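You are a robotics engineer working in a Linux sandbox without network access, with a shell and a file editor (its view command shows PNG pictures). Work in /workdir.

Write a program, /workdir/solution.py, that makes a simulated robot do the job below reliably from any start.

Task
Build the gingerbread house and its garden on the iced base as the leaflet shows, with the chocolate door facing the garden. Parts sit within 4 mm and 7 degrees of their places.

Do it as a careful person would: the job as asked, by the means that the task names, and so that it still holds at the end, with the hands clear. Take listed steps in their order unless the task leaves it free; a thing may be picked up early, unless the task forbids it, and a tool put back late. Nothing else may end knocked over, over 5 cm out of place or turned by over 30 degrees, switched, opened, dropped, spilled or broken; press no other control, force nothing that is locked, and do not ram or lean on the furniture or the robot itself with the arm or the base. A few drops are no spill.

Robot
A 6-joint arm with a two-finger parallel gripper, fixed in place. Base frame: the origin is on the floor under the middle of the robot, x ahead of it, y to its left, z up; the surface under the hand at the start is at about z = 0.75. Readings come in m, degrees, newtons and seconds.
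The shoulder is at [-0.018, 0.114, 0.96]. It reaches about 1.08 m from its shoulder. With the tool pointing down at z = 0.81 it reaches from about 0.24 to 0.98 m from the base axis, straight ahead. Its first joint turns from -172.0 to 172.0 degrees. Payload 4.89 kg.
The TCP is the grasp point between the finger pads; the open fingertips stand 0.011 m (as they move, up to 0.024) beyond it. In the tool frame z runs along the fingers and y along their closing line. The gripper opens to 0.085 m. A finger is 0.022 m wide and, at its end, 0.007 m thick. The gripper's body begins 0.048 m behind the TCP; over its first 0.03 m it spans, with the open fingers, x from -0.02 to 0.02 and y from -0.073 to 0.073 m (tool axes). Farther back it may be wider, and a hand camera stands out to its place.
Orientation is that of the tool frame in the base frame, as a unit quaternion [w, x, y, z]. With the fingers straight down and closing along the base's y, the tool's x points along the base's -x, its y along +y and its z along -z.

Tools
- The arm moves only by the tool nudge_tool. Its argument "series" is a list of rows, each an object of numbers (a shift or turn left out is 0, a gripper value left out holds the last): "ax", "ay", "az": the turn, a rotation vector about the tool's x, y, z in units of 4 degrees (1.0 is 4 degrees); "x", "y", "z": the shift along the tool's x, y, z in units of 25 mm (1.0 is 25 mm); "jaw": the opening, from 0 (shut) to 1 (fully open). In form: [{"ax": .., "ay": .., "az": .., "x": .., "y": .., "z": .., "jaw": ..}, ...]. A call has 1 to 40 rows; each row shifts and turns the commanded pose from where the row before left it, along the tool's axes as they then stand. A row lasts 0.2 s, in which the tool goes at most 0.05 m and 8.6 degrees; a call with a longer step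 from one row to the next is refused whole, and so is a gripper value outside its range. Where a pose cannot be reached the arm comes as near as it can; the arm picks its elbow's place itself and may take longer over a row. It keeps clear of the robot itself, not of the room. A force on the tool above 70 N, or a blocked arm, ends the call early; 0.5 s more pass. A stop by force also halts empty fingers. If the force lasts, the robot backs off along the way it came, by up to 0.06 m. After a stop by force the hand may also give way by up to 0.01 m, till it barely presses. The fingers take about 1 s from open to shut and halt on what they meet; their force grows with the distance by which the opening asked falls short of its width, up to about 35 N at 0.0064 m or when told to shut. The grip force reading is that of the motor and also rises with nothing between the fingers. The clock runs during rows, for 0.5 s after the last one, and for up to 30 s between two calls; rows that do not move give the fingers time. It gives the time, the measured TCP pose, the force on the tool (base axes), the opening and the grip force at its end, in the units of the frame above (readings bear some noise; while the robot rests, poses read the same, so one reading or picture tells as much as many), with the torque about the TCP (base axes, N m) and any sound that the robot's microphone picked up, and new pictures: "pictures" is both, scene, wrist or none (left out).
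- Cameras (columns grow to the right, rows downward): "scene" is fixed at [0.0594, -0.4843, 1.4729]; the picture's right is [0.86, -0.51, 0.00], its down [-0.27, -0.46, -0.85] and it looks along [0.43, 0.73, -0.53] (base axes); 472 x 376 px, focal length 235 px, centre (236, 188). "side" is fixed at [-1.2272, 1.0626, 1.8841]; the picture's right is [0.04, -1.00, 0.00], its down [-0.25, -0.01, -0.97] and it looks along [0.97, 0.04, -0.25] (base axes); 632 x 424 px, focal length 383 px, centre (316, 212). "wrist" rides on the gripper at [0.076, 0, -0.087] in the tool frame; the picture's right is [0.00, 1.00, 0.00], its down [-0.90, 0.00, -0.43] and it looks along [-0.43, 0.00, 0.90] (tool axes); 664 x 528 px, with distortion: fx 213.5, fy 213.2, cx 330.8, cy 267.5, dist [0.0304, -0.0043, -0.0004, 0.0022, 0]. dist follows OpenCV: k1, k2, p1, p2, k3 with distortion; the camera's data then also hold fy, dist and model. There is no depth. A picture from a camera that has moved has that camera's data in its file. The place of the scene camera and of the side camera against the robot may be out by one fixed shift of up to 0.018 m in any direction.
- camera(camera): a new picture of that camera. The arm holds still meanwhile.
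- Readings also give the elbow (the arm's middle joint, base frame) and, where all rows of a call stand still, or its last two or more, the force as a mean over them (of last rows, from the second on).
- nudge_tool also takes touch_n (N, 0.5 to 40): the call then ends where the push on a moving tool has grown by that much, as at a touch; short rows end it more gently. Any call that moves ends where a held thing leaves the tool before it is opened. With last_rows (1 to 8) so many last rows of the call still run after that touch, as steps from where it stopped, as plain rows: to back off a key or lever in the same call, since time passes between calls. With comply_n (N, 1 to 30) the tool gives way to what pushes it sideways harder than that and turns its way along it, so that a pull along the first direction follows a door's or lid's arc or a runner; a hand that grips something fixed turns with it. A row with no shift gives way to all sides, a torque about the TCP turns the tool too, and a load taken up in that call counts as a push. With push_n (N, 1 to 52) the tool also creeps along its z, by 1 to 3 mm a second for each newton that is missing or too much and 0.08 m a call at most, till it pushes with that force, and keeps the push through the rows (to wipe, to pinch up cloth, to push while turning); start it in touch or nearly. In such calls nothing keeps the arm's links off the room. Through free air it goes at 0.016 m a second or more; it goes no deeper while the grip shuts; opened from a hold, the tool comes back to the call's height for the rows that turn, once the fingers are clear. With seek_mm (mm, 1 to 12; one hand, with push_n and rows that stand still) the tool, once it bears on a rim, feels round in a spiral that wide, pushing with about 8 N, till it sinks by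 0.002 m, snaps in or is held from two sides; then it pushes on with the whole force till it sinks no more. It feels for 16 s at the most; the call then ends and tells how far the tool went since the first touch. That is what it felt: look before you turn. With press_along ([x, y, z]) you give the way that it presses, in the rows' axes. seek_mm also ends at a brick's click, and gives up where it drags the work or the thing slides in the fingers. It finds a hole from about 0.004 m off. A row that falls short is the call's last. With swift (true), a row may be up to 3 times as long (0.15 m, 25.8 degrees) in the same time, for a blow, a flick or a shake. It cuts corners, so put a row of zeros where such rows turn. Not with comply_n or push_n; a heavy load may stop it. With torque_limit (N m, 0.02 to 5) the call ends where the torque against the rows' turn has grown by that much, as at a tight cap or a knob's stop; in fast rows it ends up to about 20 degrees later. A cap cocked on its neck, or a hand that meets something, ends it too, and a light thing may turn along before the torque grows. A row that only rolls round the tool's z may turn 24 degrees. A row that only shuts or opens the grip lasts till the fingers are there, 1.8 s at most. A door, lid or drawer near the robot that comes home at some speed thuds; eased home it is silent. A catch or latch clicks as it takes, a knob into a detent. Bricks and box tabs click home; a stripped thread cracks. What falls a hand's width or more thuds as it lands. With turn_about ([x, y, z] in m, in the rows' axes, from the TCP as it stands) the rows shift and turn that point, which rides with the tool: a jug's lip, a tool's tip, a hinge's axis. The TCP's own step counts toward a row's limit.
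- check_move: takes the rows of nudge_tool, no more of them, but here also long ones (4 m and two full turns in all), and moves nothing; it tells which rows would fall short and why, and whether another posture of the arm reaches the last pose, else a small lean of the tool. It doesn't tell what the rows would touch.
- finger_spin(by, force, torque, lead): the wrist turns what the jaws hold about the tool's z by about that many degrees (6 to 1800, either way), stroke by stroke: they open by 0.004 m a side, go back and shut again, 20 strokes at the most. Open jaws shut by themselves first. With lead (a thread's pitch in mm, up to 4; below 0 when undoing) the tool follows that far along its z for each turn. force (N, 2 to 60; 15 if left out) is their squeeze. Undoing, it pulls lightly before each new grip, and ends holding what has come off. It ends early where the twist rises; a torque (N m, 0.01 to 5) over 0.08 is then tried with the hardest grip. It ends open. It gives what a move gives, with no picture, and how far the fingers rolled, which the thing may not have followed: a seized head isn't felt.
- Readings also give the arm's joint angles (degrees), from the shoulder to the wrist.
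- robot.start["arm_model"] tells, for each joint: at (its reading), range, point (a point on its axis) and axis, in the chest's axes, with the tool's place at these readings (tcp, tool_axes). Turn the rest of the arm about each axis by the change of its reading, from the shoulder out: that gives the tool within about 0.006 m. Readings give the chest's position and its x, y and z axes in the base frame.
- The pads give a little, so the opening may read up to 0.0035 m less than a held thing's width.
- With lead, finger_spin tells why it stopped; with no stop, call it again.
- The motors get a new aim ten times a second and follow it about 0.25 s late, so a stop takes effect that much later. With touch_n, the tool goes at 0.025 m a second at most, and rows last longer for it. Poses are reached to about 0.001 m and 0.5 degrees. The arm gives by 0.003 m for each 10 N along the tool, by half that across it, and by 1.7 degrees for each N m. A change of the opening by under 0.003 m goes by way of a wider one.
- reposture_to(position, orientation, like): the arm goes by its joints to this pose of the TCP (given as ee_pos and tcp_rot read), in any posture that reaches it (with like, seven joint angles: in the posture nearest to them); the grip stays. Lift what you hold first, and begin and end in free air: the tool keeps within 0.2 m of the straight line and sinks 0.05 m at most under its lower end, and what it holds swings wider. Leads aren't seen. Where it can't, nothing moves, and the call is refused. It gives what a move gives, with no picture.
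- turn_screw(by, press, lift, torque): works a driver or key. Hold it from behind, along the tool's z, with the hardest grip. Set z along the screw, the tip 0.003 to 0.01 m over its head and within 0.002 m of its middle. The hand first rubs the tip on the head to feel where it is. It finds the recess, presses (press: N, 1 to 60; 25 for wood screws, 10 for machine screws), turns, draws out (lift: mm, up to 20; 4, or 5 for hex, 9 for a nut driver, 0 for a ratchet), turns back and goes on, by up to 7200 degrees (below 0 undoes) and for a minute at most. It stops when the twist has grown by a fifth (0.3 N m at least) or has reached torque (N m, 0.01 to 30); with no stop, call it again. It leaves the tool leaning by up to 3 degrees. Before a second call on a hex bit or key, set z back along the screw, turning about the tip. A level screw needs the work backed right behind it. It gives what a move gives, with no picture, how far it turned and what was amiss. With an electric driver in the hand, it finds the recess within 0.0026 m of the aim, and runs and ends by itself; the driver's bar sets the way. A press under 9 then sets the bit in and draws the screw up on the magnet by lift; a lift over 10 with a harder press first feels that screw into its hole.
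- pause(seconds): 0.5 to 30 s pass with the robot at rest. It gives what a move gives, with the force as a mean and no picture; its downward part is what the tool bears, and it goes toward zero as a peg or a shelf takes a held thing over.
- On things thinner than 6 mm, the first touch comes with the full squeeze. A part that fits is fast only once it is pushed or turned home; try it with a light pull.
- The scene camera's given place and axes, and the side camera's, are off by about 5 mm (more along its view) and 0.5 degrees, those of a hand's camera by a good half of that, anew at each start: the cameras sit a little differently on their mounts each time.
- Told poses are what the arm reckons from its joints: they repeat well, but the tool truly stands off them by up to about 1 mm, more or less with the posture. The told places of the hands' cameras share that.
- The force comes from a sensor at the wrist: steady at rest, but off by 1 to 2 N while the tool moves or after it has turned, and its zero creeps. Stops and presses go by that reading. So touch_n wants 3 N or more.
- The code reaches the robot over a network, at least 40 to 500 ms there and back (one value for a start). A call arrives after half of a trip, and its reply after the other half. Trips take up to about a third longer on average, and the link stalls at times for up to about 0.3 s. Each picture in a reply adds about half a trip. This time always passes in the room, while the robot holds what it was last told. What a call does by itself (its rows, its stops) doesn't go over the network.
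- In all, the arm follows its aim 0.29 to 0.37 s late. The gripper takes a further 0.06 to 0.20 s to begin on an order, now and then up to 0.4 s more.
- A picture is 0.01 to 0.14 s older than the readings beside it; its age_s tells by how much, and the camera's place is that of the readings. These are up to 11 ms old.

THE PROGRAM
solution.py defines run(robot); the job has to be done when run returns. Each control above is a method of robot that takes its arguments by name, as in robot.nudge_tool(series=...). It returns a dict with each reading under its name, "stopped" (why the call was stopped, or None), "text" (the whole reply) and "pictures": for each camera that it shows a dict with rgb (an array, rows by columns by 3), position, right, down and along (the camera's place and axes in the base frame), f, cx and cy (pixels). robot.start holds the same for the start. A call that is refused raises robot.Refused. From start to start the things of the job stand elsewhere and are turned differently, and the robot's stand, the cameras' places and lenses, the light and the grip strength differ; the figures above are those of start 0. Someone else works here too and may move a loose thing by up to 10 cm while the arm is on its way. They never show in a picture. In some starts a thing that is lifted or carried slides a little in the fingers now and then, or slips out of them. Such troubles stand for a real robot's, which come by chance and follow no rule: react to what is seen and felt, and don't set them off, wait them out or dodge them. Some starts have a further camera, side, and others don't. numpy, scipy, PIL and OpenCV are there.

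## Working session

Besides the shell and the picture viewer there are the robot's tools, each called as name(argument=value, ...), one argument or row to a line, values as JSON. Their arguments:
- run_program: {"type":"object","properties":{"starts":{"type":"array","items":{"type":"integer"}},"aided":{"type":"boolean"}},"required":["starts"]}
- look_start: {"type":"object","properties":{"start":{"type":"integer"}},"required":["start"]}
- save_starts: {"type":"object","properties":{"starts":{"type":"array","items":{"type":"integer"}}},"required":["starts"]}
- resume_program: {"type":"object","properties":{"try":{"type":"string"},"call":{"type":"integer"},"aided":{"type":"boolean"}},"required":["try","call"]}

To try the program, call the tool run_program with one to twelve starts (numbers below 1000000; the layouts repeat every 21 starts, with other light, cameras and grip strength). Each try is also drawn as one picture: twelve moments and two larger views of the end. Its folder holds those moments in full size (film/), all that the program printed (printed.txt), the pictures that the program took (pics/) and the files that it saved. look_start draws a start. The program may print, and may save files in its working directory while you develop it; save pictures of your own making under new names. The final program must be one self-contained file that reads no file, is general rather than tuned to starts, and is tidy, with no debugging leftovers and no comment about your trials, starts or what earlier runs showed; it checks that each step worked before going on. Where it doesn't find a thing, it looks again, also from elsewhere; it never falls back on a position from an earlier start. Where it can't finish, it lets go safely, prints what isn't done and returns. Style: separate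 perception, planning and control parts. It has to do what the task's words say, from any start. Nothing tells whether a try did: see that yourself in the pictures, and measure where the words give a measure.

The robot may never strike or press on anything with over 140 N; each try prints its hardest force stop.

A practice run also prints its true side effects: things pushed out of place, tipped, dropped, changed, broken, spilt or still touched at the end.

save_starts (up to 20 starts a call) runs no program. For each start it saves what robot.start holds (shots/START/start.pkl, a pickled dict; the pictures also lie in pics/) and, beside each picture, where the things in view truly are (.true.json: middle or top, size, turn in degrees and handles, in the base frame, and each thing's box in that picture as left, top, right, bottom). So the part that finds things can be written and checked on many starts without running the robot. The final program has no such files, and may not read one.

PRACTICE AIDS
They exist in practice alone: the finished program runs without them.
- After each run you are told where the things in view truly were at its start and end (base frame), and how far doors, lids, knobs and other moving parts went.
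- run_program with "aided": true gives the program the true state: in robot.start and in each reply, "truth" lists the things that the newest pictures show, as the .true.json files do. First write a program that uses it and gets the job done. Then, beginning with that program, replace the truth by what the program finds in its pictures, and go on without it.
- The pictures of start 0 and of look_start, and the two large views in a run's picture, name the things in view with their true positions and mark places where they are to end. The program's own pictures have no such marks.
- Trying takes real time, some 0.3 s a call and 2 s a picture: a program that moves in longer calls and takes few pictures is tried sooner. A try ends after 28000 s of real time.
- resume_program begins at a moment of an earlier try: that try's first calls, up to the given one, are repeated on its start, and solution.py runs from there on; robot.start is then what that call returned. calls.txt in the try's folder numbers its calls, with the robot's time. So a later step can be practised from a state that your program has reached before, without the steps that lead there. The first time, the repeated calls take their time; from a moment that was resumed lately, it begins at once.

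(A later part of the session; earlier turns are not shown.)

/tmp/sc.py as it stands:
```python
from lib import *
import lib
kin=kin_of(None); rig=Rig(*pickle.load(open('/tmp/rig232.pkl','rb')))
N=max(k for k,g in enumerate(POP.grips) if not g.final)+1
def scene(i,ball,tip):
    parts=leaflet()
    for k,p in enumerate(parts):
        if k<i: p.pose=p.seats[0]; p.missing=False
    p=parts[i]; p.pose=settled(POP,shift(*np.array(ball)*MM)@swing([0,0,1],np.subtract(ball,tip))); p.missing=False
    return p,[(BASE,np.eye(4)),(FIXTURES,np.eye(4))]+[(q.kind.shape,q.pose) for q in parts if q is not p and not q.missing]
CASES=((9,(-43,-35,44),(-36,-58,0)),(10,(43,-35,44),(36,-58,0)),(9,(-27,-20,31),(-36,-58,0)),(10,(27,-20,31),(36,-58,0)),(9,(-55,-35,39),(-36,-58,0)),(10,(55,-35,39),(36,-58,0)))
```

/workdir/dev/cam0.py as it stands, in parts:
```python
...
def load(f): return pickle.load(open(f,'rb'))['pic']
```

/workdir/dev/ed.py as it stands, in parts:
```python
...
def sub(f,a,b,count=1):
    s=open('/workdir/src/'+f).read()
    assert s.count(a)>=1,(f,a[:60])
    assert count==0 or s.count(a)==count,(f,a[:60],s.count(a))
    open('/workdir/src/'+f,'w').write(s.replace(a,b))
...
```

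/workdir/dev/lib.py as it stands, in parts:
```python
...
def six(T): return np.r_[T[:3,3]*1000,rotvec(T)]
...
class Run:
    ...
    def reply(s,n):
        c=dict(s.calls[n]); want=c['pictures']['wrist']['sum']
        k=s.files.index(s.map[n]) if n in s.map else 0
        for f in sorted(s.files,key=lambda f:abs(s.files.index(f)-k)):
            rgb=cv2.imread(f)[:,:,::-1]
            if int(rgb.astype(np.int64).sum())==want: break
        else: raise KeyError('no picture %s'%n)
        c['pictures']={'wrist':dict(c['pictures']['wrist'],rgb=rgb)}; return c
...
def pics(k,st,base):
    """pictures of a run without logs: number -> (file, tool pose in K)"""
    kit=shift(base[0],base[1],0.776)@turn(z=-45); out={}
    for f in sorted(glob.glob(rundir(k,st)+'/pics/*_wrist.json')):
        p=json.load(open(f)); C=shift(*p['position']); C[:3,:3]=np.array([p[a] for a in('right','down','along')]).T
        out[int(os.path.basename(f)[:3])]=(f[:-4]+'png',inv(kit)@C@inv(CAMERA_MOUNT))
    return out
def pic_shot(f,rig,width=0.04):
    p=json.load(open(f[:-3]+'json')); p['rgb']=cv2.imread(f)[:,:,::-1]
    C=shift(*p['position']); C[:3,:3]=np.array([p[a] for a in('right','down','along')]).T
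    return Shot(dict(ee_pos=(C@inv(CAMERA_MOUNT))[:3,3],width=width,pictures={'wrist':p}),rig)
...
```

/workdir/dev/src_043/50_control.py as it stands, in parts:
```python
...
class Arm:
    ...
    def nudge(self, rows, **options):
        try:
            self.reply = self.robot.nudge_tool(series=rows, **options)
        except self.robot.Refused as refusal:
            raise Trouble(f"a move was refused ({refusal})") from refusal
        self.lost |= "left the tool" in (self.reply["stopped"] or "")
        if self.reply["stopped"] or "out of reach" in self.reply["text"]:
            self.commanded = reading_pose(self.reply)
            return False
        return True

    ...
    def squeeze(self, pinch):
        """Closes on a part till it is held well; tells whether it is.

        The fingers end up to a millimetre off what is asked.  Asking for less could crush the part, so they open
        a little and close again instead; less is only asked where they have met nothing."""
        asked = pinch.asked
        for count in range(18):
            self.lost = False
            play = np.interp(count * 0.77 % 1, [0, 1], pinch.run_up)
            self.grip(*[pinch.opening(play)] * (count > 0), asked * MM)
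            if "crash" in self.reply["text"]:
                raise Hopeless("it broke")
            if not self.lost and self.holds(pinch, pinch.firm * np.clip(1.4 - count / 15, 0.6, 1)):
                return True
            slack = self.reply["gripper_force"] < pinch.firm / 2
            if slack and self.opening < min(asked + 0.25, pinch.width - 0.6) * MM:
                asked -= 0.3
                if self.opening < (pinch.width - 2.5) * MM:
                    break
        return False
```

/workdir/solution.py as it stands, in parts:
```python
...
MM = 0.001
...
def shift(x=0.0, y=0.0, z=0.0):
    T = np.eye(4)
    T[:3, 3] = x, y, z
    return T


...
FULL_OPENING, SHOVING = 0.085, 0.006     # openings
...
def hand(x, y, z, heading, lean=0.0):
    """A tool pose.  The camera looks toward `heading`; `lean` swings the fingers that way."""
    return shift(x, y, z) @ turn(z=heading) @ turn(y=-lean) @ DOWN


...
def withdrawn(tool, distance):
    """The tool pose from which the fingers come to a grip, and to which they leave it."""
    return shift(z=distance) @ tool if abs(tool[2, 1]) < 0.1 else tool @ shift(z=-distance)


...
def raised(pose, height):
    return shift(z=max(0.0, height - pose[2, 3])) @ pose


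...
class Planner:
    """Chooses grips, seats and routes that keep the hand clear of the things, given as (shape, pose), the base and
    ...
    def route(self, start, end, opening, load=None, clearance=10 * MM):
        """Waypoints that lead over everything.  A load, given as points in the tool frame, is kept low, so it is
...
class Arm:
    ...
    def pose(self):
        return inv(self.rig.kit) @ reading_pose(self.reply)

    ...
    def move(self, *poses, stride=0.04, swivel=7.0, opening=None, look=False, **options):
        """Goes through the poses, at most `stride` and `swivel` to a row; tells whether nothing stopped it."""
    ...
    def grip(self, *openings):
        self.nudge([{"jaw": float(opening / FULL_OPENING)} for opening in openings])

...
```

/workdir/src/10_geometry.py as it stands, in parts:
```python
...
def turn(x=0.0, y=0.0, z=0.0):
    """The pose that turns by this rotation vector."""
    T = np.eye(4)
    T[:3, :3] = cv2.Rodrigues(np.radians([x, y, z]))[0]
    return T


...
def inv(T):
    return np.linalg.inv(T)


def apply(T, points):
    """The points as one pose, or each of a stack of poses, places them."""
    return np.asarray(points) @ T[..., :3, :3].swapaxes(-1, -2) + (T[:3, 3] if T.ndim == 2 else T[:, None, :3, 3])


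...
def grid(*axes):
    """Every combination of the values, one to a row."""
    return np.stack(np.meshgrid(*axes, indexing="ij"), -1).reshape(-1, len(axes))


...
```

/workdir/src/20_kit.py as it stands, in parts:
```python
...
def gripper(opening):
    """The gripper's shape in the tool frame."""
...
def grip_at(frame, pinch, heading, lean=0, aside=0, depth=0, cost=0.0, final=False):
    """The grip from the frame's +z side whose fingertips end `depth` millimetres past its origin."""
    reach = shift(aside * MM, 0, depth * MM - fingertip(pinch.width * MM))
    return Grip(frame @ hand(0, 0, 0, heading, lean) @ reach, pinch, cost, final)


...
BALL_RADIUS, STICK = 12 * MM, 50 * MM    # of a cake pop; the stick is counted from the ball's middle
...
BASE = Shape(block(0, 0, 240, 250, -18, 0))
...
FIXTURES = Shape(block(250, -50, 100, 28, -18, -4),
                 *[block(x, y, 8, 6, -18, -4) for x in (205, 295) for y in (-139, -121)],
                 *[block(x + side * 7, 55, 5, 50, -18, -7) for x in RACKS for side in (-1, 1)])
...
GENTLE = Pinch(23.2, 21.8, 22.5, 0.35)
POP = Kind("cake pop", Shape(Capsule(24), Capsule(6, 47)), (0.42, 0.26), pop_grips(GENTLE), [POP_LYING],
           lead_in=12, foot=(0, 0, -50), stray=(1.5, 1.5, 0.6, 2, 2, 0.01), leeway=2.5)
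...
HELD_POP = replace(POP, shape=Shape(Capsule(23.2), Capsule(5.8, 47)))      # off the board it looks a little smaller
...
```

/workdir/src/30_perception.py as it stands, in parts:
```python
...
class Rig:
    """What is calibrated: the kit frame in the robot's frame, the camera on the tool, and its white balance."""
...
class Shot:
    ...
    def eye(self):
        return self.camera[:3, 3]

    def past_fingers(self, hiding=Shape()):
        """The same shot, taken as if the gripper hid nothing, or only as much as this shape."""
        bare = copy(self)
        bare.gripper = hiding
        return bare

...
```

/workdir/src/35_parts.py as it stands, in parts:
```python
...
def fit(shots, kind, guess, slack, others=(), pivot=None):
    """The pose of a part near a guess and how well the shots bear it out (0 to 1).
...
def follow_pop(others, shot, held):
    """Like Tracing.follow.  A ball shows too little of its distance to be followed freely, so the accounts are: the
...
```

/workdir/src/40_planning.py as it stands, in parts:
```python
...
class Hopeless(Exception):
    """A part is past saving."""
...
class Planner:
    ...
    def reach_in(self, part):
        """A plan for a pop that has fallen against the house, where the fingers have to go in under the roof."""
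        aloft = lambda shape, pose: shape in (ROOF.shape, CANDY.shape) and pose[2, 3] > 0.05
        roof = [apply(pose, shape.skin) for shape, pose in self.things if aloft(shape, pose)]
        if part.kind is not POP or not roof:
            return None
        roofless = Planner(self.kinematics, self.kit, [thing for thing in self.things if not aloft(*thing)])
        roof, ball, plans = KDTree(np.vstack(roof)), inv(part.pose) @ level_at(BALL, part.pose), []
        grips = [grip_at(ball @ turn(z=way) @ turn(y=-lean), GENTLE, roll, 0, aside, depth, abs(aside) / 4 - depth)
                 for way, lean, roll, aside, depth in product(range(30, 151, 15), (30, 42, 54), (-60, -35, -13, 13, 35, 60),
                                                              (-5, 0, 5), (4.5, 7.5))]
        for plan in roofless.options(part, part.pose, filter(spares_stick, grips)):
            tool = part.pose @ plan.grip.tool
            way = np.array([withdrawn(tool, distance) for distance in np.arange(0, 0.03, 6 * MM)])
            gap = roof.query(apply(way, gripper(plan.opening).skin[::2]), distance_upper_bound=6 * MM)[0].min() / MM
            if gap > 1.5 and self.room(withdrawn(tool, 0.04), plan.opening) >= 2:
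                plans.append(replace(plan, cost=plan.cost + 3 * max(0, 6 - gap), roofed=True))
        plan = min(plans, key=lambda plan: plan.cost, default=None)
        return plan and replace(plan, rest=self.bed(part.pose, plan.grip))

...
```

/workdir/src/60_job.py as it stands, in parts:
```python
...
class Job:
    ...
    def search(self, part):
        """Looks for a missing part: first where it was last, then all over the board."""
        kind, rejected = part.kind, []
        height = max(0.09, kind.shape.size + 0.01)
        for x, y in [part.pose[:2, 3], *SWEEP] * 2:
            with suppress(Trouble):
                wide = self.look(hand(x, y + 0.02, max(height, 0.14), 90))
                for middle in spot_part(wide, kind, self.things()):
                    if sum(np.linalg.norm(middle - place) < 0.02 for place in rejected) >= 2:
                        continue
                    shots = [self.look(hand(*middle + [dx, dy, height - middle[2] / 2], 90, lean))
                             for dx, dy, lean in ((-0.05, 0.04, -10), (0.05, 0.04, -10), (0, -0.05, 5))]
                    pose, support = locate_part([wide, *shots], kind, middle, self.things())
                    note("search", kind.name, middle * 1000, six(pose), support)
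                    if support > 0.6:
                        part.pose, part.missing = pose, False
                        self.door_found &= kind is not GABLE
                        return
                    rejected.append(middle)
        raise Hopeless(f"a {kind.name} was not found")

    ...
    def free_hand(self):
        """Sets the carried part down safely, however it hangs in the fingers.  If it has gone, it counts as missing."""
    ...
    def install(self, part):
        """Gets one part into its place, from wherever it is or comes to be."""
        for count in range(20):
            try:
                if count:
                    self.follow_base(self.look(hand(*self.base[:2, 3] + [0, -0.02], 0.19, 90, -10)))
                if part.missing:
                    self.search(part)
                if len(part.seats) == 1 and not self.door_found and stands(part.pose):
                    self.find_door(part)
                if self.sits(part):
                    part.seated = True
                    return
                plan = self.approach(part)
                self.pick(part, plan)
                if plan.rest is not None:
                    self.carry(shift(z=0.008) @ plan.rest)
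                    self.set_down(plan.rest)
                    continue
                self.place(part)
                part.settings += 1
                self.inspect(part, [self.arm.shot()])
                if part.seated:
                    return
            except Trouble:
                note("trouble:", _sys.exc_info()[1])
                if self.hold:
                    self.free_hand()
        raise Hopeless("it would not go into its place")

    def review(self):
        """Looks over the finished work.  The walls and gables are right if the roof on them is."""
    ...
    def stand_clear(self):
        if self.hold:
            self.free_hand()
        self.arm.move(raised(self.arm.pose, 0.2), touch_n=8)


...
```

```bash
cd /workdir/dev; cat > /tmp/t.py <<'E'
import glob,re,numpy as np
rows=[]
for d in sorted(glob.glob('/workdir/runs/0[34][0-9]_start*')):
    k=int(d.split('/')[-1][:3])
    if k<33: continue
    try: L=open(d+'/log.txt').read().split('\n')
    except: continue
    inpop=False; seq=[]; pend=[]
    for l in L:
        if l.startswith('====='):
            if inpop and seq: print(d.split('/')[-1],' '.join(seq))
            inpop='pop' in l; seq=[]; pend=[]
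        elif inpop:
            s=l.strip()
            if s.startswith('follow'):
                nums=re.findall(r'-?\d+\.\d+',s); pend.append((float(nums[0]),float(nums[-1])))
                if len(pend)==2:
                    b=pend[1][1] if pend[1][1]>pend[1][0]+0.12 else pend[1][0]
                    seq.append('%02d%s'%(round(b*100),'*' if b!=pend[0][0] else '')); pend=[]
            elif s.startswith('fit'): seq.append('|')
            elif s.startswith('align'): seq.append('A')
            elif s.startswith('trouble'): seq.append('T('+s[9:22]+')')
            elif s.startswith('inspect'): seq.append('I')
E
python3 - < /tmp/t.py | cut -c1-230 | tail -75
```

```text
034_start205 | 94* 94 87 98 79* 82 78 A 80 85 I
034_start205 | 94* 82 78 95* 90 | 85* 92 78 82 77 A 73 78* I
034_start207 | 86 88 89 86* 83 87* 82 | 69 92* 93 81 84 80 82 A 79 81 I
034_start207 | 96* 96 95 92 | 79 88* 80 85 84 84 A 84 81 I
034_start208 | 90* 78 87 86 | 92* 86 97 94 87 83 A 80 86* I
034_start208 | 91* 96 84 76 A 77 79* I
034_start209 | | 92* 83 93 80 91 95 92 | 95* 95 95 94 80 88* 86 A 83 78 I
034_start209 | 93* 89 87 81 | 88* 78 88 86 82 A 83* 84 I
034_start210 | 82* 80* 78 84* 89 71 77 75 A 71 71 I
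034_start210 | 88* 89 87 79 90* 86 A 75 74 I
035_start206 | 90* 93 88 80 76 A 86* 78 I
035_start206 | 73* 67 58 59 67 A 67 66 I
035_start207 | 89* 92 92 77 90 82 | 75* 85* 86 86 87 82 88 A 90* 88 A 86* 84* T(it has slippe) | | 97* 95 96 91 84 A 84 83 I
035_start207 | 94* 90 91 89 | 88* 94* 94 85 83 87 86 A 83 83* I
035_start210 | 85* 83* 84 90 96* 82 86 84 A 81 82 I
035_start210 | 83 92* 80 87 80 A 76 79 I
035_start211 | 96* 97 91 86 82 A 84 80 I
035_start211 | 93* 92 91 95 94 93 | 93* 92 93 81 84* 78 80 A 81 77 I
035_start213 | 85 79 71 81 69 79 | 92* 90 91 82* 71 68 83* 79 A 80 67 I
035_start213 | 74 90 74 85* 75 A 77 82 I
035_start214 | 65 68 68* 77 | 71 88* 76 77* 84 77 A 72 74* I
035_start214 | 88* 85 76 | 84* 88* T(it has slippe) | 94* 88 88* 73 75 A 66 64 I
035_start215 | 88* 95 86 89 90 88 76 A 83 87 I
035_start215 | 93* 94 81* 63 74 71 A 73 83 I
039_start213 | 79 81 63 79 77 79 | 92* 85 82 83* 72 67* 74 A 71 77 I
039_start213 | 74 85 79 76 71* 72 A 61 61 I
039_start216 | 95* 96 81 81* 76 A 76 80 I
039_start216 | 90* 93 95 81* 87 A 83 86 I
039_start217 | 89* 90 89 76 75 72 A 83* 86 A 82* 83 T(it has slippe) | | 93* 93 89 85 78 A 83* 83 A 85* 85 T(it has slippe) | | 95* 97 88 87 83* 80 A 81 71 I
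039_start217 | 89* 96 79 91* 87 | 86* 86 90 87 70 86 A 74 77 I
039_start218 | 91 89 80 | 91* 92 74 71* 71 79 A 80 79* I
039_start218 | 83* 93 80 90 78 89 78 | 79* 90 90 84 75 68 A 84* 75 I
039_start219 | 88* 77 94 84 83 84 89 91 86 A 91 92* I
039_start219 | 83 72 91* 80 88 A 85 82 I
039_start220 | 93* 89 78 72 84* 71 A 82 74 I
039_start220 | 90* 92 74* 84 68* 73 A 66 70 I
039_start221 | 94* 98 90 | 89* 93* 78 80 A 80 85 I
039_start221 | 84 89* 97* 77 87 89 91* 88 A 86 81 I
039_start222 | 97* 97 88 88 82 A 88 92 I | 85 88 A 84 82 I
039_start222 T(it is not whe) | 89* 91 84* 86 | 95 98 88 77 84 A 85 79 I
039_start222 | 87* 81 A 77 70 I
039_start223 | 82* 90 80 | 80 94* 92 87 87 A 93* 88 A 79* 86 T(it has slippe) | | 96* 87 88 83 84 A 80 85 I
039_start223 | 90* 87 82 74 80 A 73 79 I
039_start233 T(it is not whe) | 88 91 87 62 87 82 A 80 86 I
039_start233 | 84 92 91 92 78 A 84* 84 I
040_start225 | 88 95* 88 91 85 82 92* 92 A 90 90 I
040_start225 | 87* 96 91 83 | 78 93* 87 83 78 A 79* 77 A 81* 79 T(it has slippe) | | 97* 98 92* 83 92 A 95 90 I
040_start226 | 89* 90 92 80 79 83 A 83* 78 A 78* 79 A 82 83* I | 78 79 A 86* 86 I
040_start226 | 84* 83 93 89 87 | 86* 91 81 82 85 A 79* 78 A 81* 79 T(it has slippe) | | 66 97* 87 83 68 A 82 89 I
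040_start227 | 85* 97 89 82 84 A 82 80 I | 81 77 A 82 77 I
040_start227 | 95* 94* 93 84 83 A 74 76 I
041_start217 | 86 92 87 87 81 92 A 90 86 I
041_start224 | 92* 96 87 84 98 A 96 96* I
041_start225 | 84 91* 88 88 91 93 98 A 95 94 I
041_start226 | 85* 93 95 89 80 88 A 86 93* I
044_start232 | 88* 85 78 86 86 83 | 92* 93* 87* 76 76 83 73 A 72 81 I
044_start232 | 89* 91 89* 82 84 A 73 79 I
044_start235 | 86* 82 82 74 83 | 91* 94 89 85 82 74 A 71 76 I
044_start235 | 84* 89 83* 89 | 93* 94 93* 81 78 A 86* 85 I
044_start241 | 94* 95* 96 94 83 88 A 84 87 I
044_start241 | 79* 68 72* 89* 72 | 92 92* 89 80* 84 A 79 70 I
```

```bash
cd /workdir/dev; sed -n '/^def pics/,$p' lib.py | head -50; grep -n "" /workdir/runs/043_start232/calls.txt | sed -n '380,408p' | cut -c1-170
```

```text
def pics(k,st,base):
    """pictures of a run without logs: number -> (file, tool pose in K)"""
    kit=shift(base[0],base[1],0.776)@turn(z=-45); out={}
    for f in sorted(glob.glob(rundir(k,st)+'/pics/*_wrist.json')):
        p=json.load(open(f)); C=shift(*p['position']); C[:3,:3]=np.array([p[a] for a in('right','down','along')]).T
        out[int(os.path.basename(f)[:3])]=(f[:-4]+'png',inv(kit)@C@inv(CAMERA_MOUNT))
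    return out
def pic_shot(f,rig,width=0.04):
    p=json.load(open(f[:-3]+'json')); p['rgb']=cv2.imread(f)[:,:,::-1]
    C=shift(*p['position']); C[:3,:3]=np.array([p[a] for a in('right','down','along')]).T
    return Shot(dict(ee_pos=(C@inv(CAMERA_MOUNT))[:3,3],width=width,pictures={'wrist':p}),rig)
def rig_of(k,st):
    P=pics(k,st,(0,0)); ks=list(P); rig=Rig()
    b,_=spot_base(pic_shot(P[ks[1]][0],rig,0.085)); rig.kit=rig.kit@b
    return calibrate([pic_shot(P[n][0],rig,0.085) for n in ks[2:6]],rig)
```

```bash
cd /workdir/dev; cat > /tmp/t.py <<'E'
from lib import *
import lib; lib.note=lambda *a:0
rig=Rig(*pickle.load(open('/tmp/rig232.pkl','rb'))); P=pics(43,232,(0.64,0.364))
others=[(BASE,np.eye(4)),(FIXTURES,np.eye(4))]
s=pic_shot(P[386][0],rig,0.022)
G=[g for g in POP.grips[:130] if g.final]
sc=[fit([s.past_fingers(gripper(0.026))],HELD_POP,s.tool@inv(g.tool),[0.3]*6,others)[1] for g in G]
g=G[int(np.argmax(sc))]; held=inv(g.tool); print(max(sc),six(held))
for n in range(383,408):
    if n not in P: continue
    s=pic_shot(P[n][0],rig,0.022)
    if n<386: print(n,s.tool[:3,3]*1000); continue
    held,sup=follow_pop(others,s,held)
    print(n,s.tool[:3,3]*1000,'tip',apply(s.tool@held,[0,0,-STICK])*1000,six(held@g.tool),held[:3,3]*1000,round(sup,2))
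E
python3 - < /tmp/t.py
```

```text
0.79 [  -4.00    0.00   16.70 -152.60   14.84   48.11]
386 [ 249.63 -131.86    8.82] tip [291.85 -93.63 -15.18] [-0.23  0.04 -0.35  0.32 -0.01 -0.22] [-4.24 -0.04 16.34] 0.8
387 [ 250.08 -130.77   22.81] tip [288.66 -88.89  -0.81] [-0.07  1.23 -0.08  5.29 -0.01 -3.59] [-4.11 -0.06 16.56] 0.73
388 [ 203.25 -122.44   32.56] tip [247.13 -85.17   3.70] [ 1.24 -0.35  1.84 -0.72  0.06  0.48] [-2.74 -0.17 18.54] 0.69
390 [ 157.34 -112.55   25.49] tip [199.27 -78.85  -9.91] [ 1.24 -0.35  1.84 -0.72  0.06  0.48] [-2.74 -0.17 18.54] 0.7
391 [ 110.07 -101.02   44.15] tip [146.86 -72.10  -0.09] [ 1.24 -0.35  1.84 -0.72  0.06  0.48] [-2.74 -0.17 18.54] 0.58
392 [ 70.67 -92.21  59.71] tip [ 98.47 -67.92   8.80] [ 0.30 -0.41  0.50 -0.83  0.06  0.56] [-3.68 -0.20 17.20] 0.73
393 [ 24.42 -81.76  65.37] tip [ 38.29 -63.62   6.33] [ 0.50 -0.62  0.83 -1.38  0.10  0.93] [-3.48 -0.29 17.53] 0.74
394 [-30.17 -70.49  67.16] tip [-36.48 -58.97   5.24] [ 0.50 -0.62  0.83 -1.38  0.10  0.93] [-3.48 -0.29 17.53] 0.7
401 [-29.67 -69.31  58.41] tip [-35.52 -57.73  -4.23] [ 0.92 -0.47  1.45 -0.71  0.09  0.48] [-3.05 -0.29 18.15] 0.58
402 [-29.86 -69.50  51.46] tip [-35.72 -57.88 -11.17] [ 0.92 -0.47  1.45 -0.71  0.09  0.48] [-3.05 -0.29 18.15] 0.39
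403 [-29.84 -69.35  69.67] tip [-35.68 -57.73   7.04] [ 0.92 -0.47  1.45 -0.71  0.09  0.48] [-3.05 -0.29 18.15] 0.5
406 [-29.37 -68.31  58.87] tip [-35.96 -56.91  -3.73] [ 0.92 -0.47  1.45 -0.71  0.09  0.48] [-3.05 -0.29 18.15] 0.55
407 [-29.41 -68.52  51.95] tip [-35.98 -57.12 -10.64] [ 0.92 -0.47  1.45 -0.71  0.09  0.48] [-3.05 -0.29 18.15] 0.36
```

```bash
cd /workdir/dev; cat > /tmp/t.py <<'E'
from ed import *
sub('40_planning.py','''        grips = [grip_at(ball @ turn(z=way) @ turn(y=-lean), GENTLE, roll, 0, aside, depth, abs(aside) / 4 - depth)
                 for way, lean, roll, aside, depth in product(range(30, 151, 15), (30, 42, 54), (-60, -35, -13, 13, 35, 60),
                                                              (-5, 0, 5), (4.5, 7.5))]
''','''        grips = [grip_at(ball @ turn(z=way) @ turn(y=-lean), GENTLE, roll, 0, aside, depth, abs(aside) / 4 - depth)
                 for way, lean, roll in grid(range(30, 151, 15), (30, 42, 54), (-60, -35, -13, 13, 35, 60))
                 for aside, depth in grid((-5, 0, 5), (4.5, 7.5))]
''')
sub('50_control.py','''        self.lost |= "left the tool"''','''        if "crash" in self.reply["text"]:
            raise Hopeless("something broke")
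        self.lost |= "left the tool"''')
sub('50_control.py','''            if "crash" in self.reply["text"]:
                raise Hopeless("it broke")
''','')
E
grep -rhoi "[^.]*crash[^.]*\." /workdir/runs/0[34]*/log.txt | sed 's/[0-9.-]\+/N/g' | cut -c1-200 | sort | uniq -c | sort -rn | head; grep -li "crash" /workdir/runs/0[34]*/log.txt | head -20; python3 - <<'E'
import glob,pickle,collections,re
c=collections.Counter()
for f in sorted(glob.glob('/workdir/runs/0[34]*/calls.pkl')):
    for k in pickle.load(open(f,'rb')):
        t=k.get('text','')
        for m in re.findall(r'sound[^\n]*',t): c[(re.sub(r'[\d.]+','N',m)[:100])]+=1
        if 'crash' in t: print(f,k['n'])
print(c.most_common(12))
E
```

```text
/workdir/runs/034_start206/log.txt
/workdir/runs/035_start213/log.txt
/workdir/runs/036_start120/log.txt
/workdir/runs/036_start206/log.txt
/workdir/runs/036_start215/log.txt
/workdir/runs/037_start120/log.txt
/workdir/runs/037_start206/log.txt
/workdir/runs/037_start210/log.txt
/workdir/runs/037_start215/log.txt
/workdir/runs/038_start120/log.txt
/workdir/runs/038_start206/log.txt
/workdir/runs/038_start210/log.txt
/workdir/runs/038_start215/log.txt
/workdir/runs/034_start206/calls.pkl 336
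/workdir/runs/035_start213/calls.pkl 455
/workdir/runs/036_start120/calls.pkl 21
/workdir/runs/036_start120/calls.pkl 40
/workdir/runs/036_start120/calls.pkl 155
/workdir/runs/036_start206/calls.pkl 41
/workdir/runs/036_start206/calls.pkl 91
/workdir/runs/036_start206/calls.pkl 149
/workdir/runs/036_start215/calls.pkl 126
/workdir/runs/036_start215/calls.pkl 198
/workdir/runs/037_start120/calls.pkl 72
/workdir/runs/037_start120/calls.pkl 167
/workdir/runs/037_start206/calls.pkl 113
/workdir/runs/037_start206/calls.pkl 204
/workdir/runs/037_start206/calls.pkl 225
/workdir/runs/037_start206/calls.pkl 238
/workdir/runs/037_start210/calls.pkl 117
/workdir/runs/037_start210/calls.pkl 211
/workdir/runs/037_start210/calls.pkl 223
/workdir/runs/037_start215/calls.pkl 268
/workdir/runs/037_start215/calls.pkl 318
/workdir/runs/038_start120/calls.pkl 435
/workdir/runs/038_start120/calls.pkl 518
/workdir/runs/038_start206/calls.pkl 414
/workdir/runs/038_start206/calls.pkl 525
/workdir/runs/038_start210/calls.pkl 179
/workdir/runs/038_start210/calls.pkl 225
/workdir/runs/038_start210/calls.pkl 289
/workdir/runs/038_start215/calls.pkl 497
[]
```

```bash
cd /workdir/runs; ls 035_start213; for d in 034_start206 035_start213 036_start120 036_start206 037_start215 038_start215; do echo == $d; grep -i -B1 -A1 "crash" $d/log.txt | cut -c1-260 | head -8; grep -ril "broke" $d --include=*.txt --include=*.json | head -3; done; python3 - <<'E'
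import pickle
for f,n in (('035_start213',455),('036_start120',21),('038_start215',497)):
    for k in pickle.load(open('/workdir/runs/'+f+'/calls.pkl','rb')):
        if k['n']==n: print(f,[l for l in k['text'].split('\n') if 'crash' in l])
E
```

```text
calls.pkl
calls.txt
film
film.png
log.txt
pics
printed.txt
solution.py
== 034_start206
   align 5 [-0.15 -0.15  0.47] 0.207
  #336 t838.9 n7 [-38.93 -57.13  47.09] h75 l20 F[0.2, 0.1, 0.8] w0.0221 g0.0 PIC touch_n=5 heard: crash
   follow 0.52 [-0.48  0.01  1.34 -0.01 -0.99 -0.00] 0.83
== 035_start213
  #454 t1157.3 n12 [ 273.79   55.47   23.56] h90 l0 F[0.5, 0.2, -0.3] w0.02 g0.0  touch_n=4
  #455 t1159.5 n1 [ 273.72   55.54   23.66] h90 l0 F[0.7, 0.1, 0.0] w0.0108 g12.1  heard: crash
TROUBLE it broke
035_start213/log.txt
035_start213/printed.txt
== 036_start120
  #20 t48.1 n1 [ 273.63   35.31   23.91] h90 l45 F[0.2, 0.0, 0.0] w0.02 g0.2 
  #21 t49.9 n1 [ 274.34   35.31   23.81] h90 l45 F[0.5, 0.1, 0.0] w0.0107 g11.2  heard: crash
RES 11 1.26 20 10.7 11.2 -0.1 1.8 True
--
RES 12 1.02 20 8.1 23.2 -1.5 1.5 False
  #40 t81.2 n1 [ 318.86   55.08   23.41] h89 l0 F[0.7, -0.2, -0.2] w0.0136 g0.1  heard: crash
  #41 t82.3 n1 [ 319.00   55.08   23.71] h89 l0 F[0.7, -0.5, 0.7] w0.0099 g8.8 
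--
== 036_start206
  #40 t76.2 n1 [ 272.69   36.72   23.48] h89 l45 F[-0.2, -0.1, -0.9] w0.0199 g0.2 
  #41 t78.2 n1 [ 272.90   36.51   23.38] h89 l45 F[0.2, 0.0, -0.7] w0.0141 g31.2  heard: crash
RES 11 2.02 20 14.1 31.2 -0.2 2.0 True
--
  #90 t152.5 n1 [ 318.46   54.70   23.68] h90 l0 F[0.2, 0.3, -0.6] w0.0128 g0.1 
  #91 t153.7 n1 [ 317.54   55.33   23.68] h90 l0 F[-0.1, 0.1, -0.4] w0.0115 g39.0  heard: crash
RES 12 1.33 13 11.5 39.0 0.1 1.2 True
--
== 037_start215
  #267 t461.7 n1 [ 177.69   54.14   60.84] h90 l0 F[0.0, 0.1, -0.5] w0.01 g0.0 
  #268 t463.4 n1 [ 177.62   54.21   60.74] h90 l0 F[0.0, 0.0, -1.0] w0.0111 g24.4  heard: crash
RES 7 2.16 9.5 10.0 0.0 1.3 11.1 24.4 -0.4 1.7 1
--
  #317 t547.8 n1 [ 319.54   55.72   23.34] h89 l0 F[-0.2, 1.0, -1.0] w0.01 g0.1 
  #318 t549.6 n1 [ 319.47   55.65   23.24] h89 l0 F[-0.2, 1.0, -0.6] w0.0096 g4.3  heard: crash
RES 12 0.87 10.2 10.0 0.1 1.3 9.6 4.3 0.0 1.8 1
== 038_start215
  #496 t838.1 n1 [ 321.67   55.35   24.03] h90 l0 F[-0.2, 0.5, -2.0] w0.0107 g0.1 
  #497 t840.0 n1 [ 321.95   55.06   23.73] h90 l0 F[-0.8, 1.1, -0.8] w0.0189 g27.5  heard: crash
RES 12 17 -1.38 11.0 7.5 18.9 27.5 1.0 1.9 1
035_start213 ['heard: crash']
036_start120 ['heard: crash']
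038_start215 ['heard: crash']
```

```bash
cd /workdir/dev; cat > /tmp/t2.py <<'E'
from ed import *
sub('60_job.py','''        if self.hold:
            self.free_hand()
        self.arm.move(raised(self.arm.pose, 0.2), touch_n=8)
''','''        if self.hold:
            self.free_hand()
        self.arm.grip(min(self.arm.opening + 6 * MM, FULL_OPENING))
        self.arm.move(raised(self.arm.pose, 0.2), touch_n=8)
''')
sub('60_job.py','''    with suppress(Trouble):
        job.stand_clear()''','''    with suppress(Trouble, Hopeless):
        job.stand_clear()''')
E
python3 - < /tmp/t.py; python3 - < /tmp/t2.py; ./build.sh final; python3 /tmp/unused.py ../solution.py; awk 'length>120' ../solution.py; grep -n "crash\|note(" ../solution.py; cp ../solution.py final_045.py
cat /tmp/sc.py > /tmp/t.py; cat >> /tmp/t.py <<'E'
p,th=scene(*CASES[0]); P=Planner(kin,rig.kit,th); plan=P.reach_in(p); print(plan.cost,plan.roofed)
T=p.pose@plan.grip.tool
r=Planner(kin,rig.kit,th+[(POP.shape,p.pose)]).route(hand(0,-0.1,0.15,90),withdrawn(T,0.055),plan.opening); print(len(r),r[-2][:3,3],r[-1][:3,3])
held=inv(plan.grip.tool); r=P.route(withdrawn(T,0.045),shift(z=0.008)@plan.rest@plan.grip.tool,0.022,apply(held,POP.shape.skin),0.0045); print([ (q[:3,3]*1000).round().tolist() for q in r[::4]])
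E
python3 - < /tmp/t.py
```

```text
arg contours grazing
1580:        if "crash" in self.reply["text"]:
1.6575713261548155 True
5 [-0.02 -0.07  0.11] [-0.02 -0.07  0.11]
[[-20.0, -62.0, 98.0], [-43.0, -102.0, 63.0], [-67.0, -125.0, 57.0], [-90.0, -135.0, 41.0], [-114.0, -137.0, 37.0], [-137.0, -135.0, 33.0], [-161.0, -132.0, 29.0], [-184.0, -132.0, 24.0], [-202.0, -136.0, 22.0]]
```

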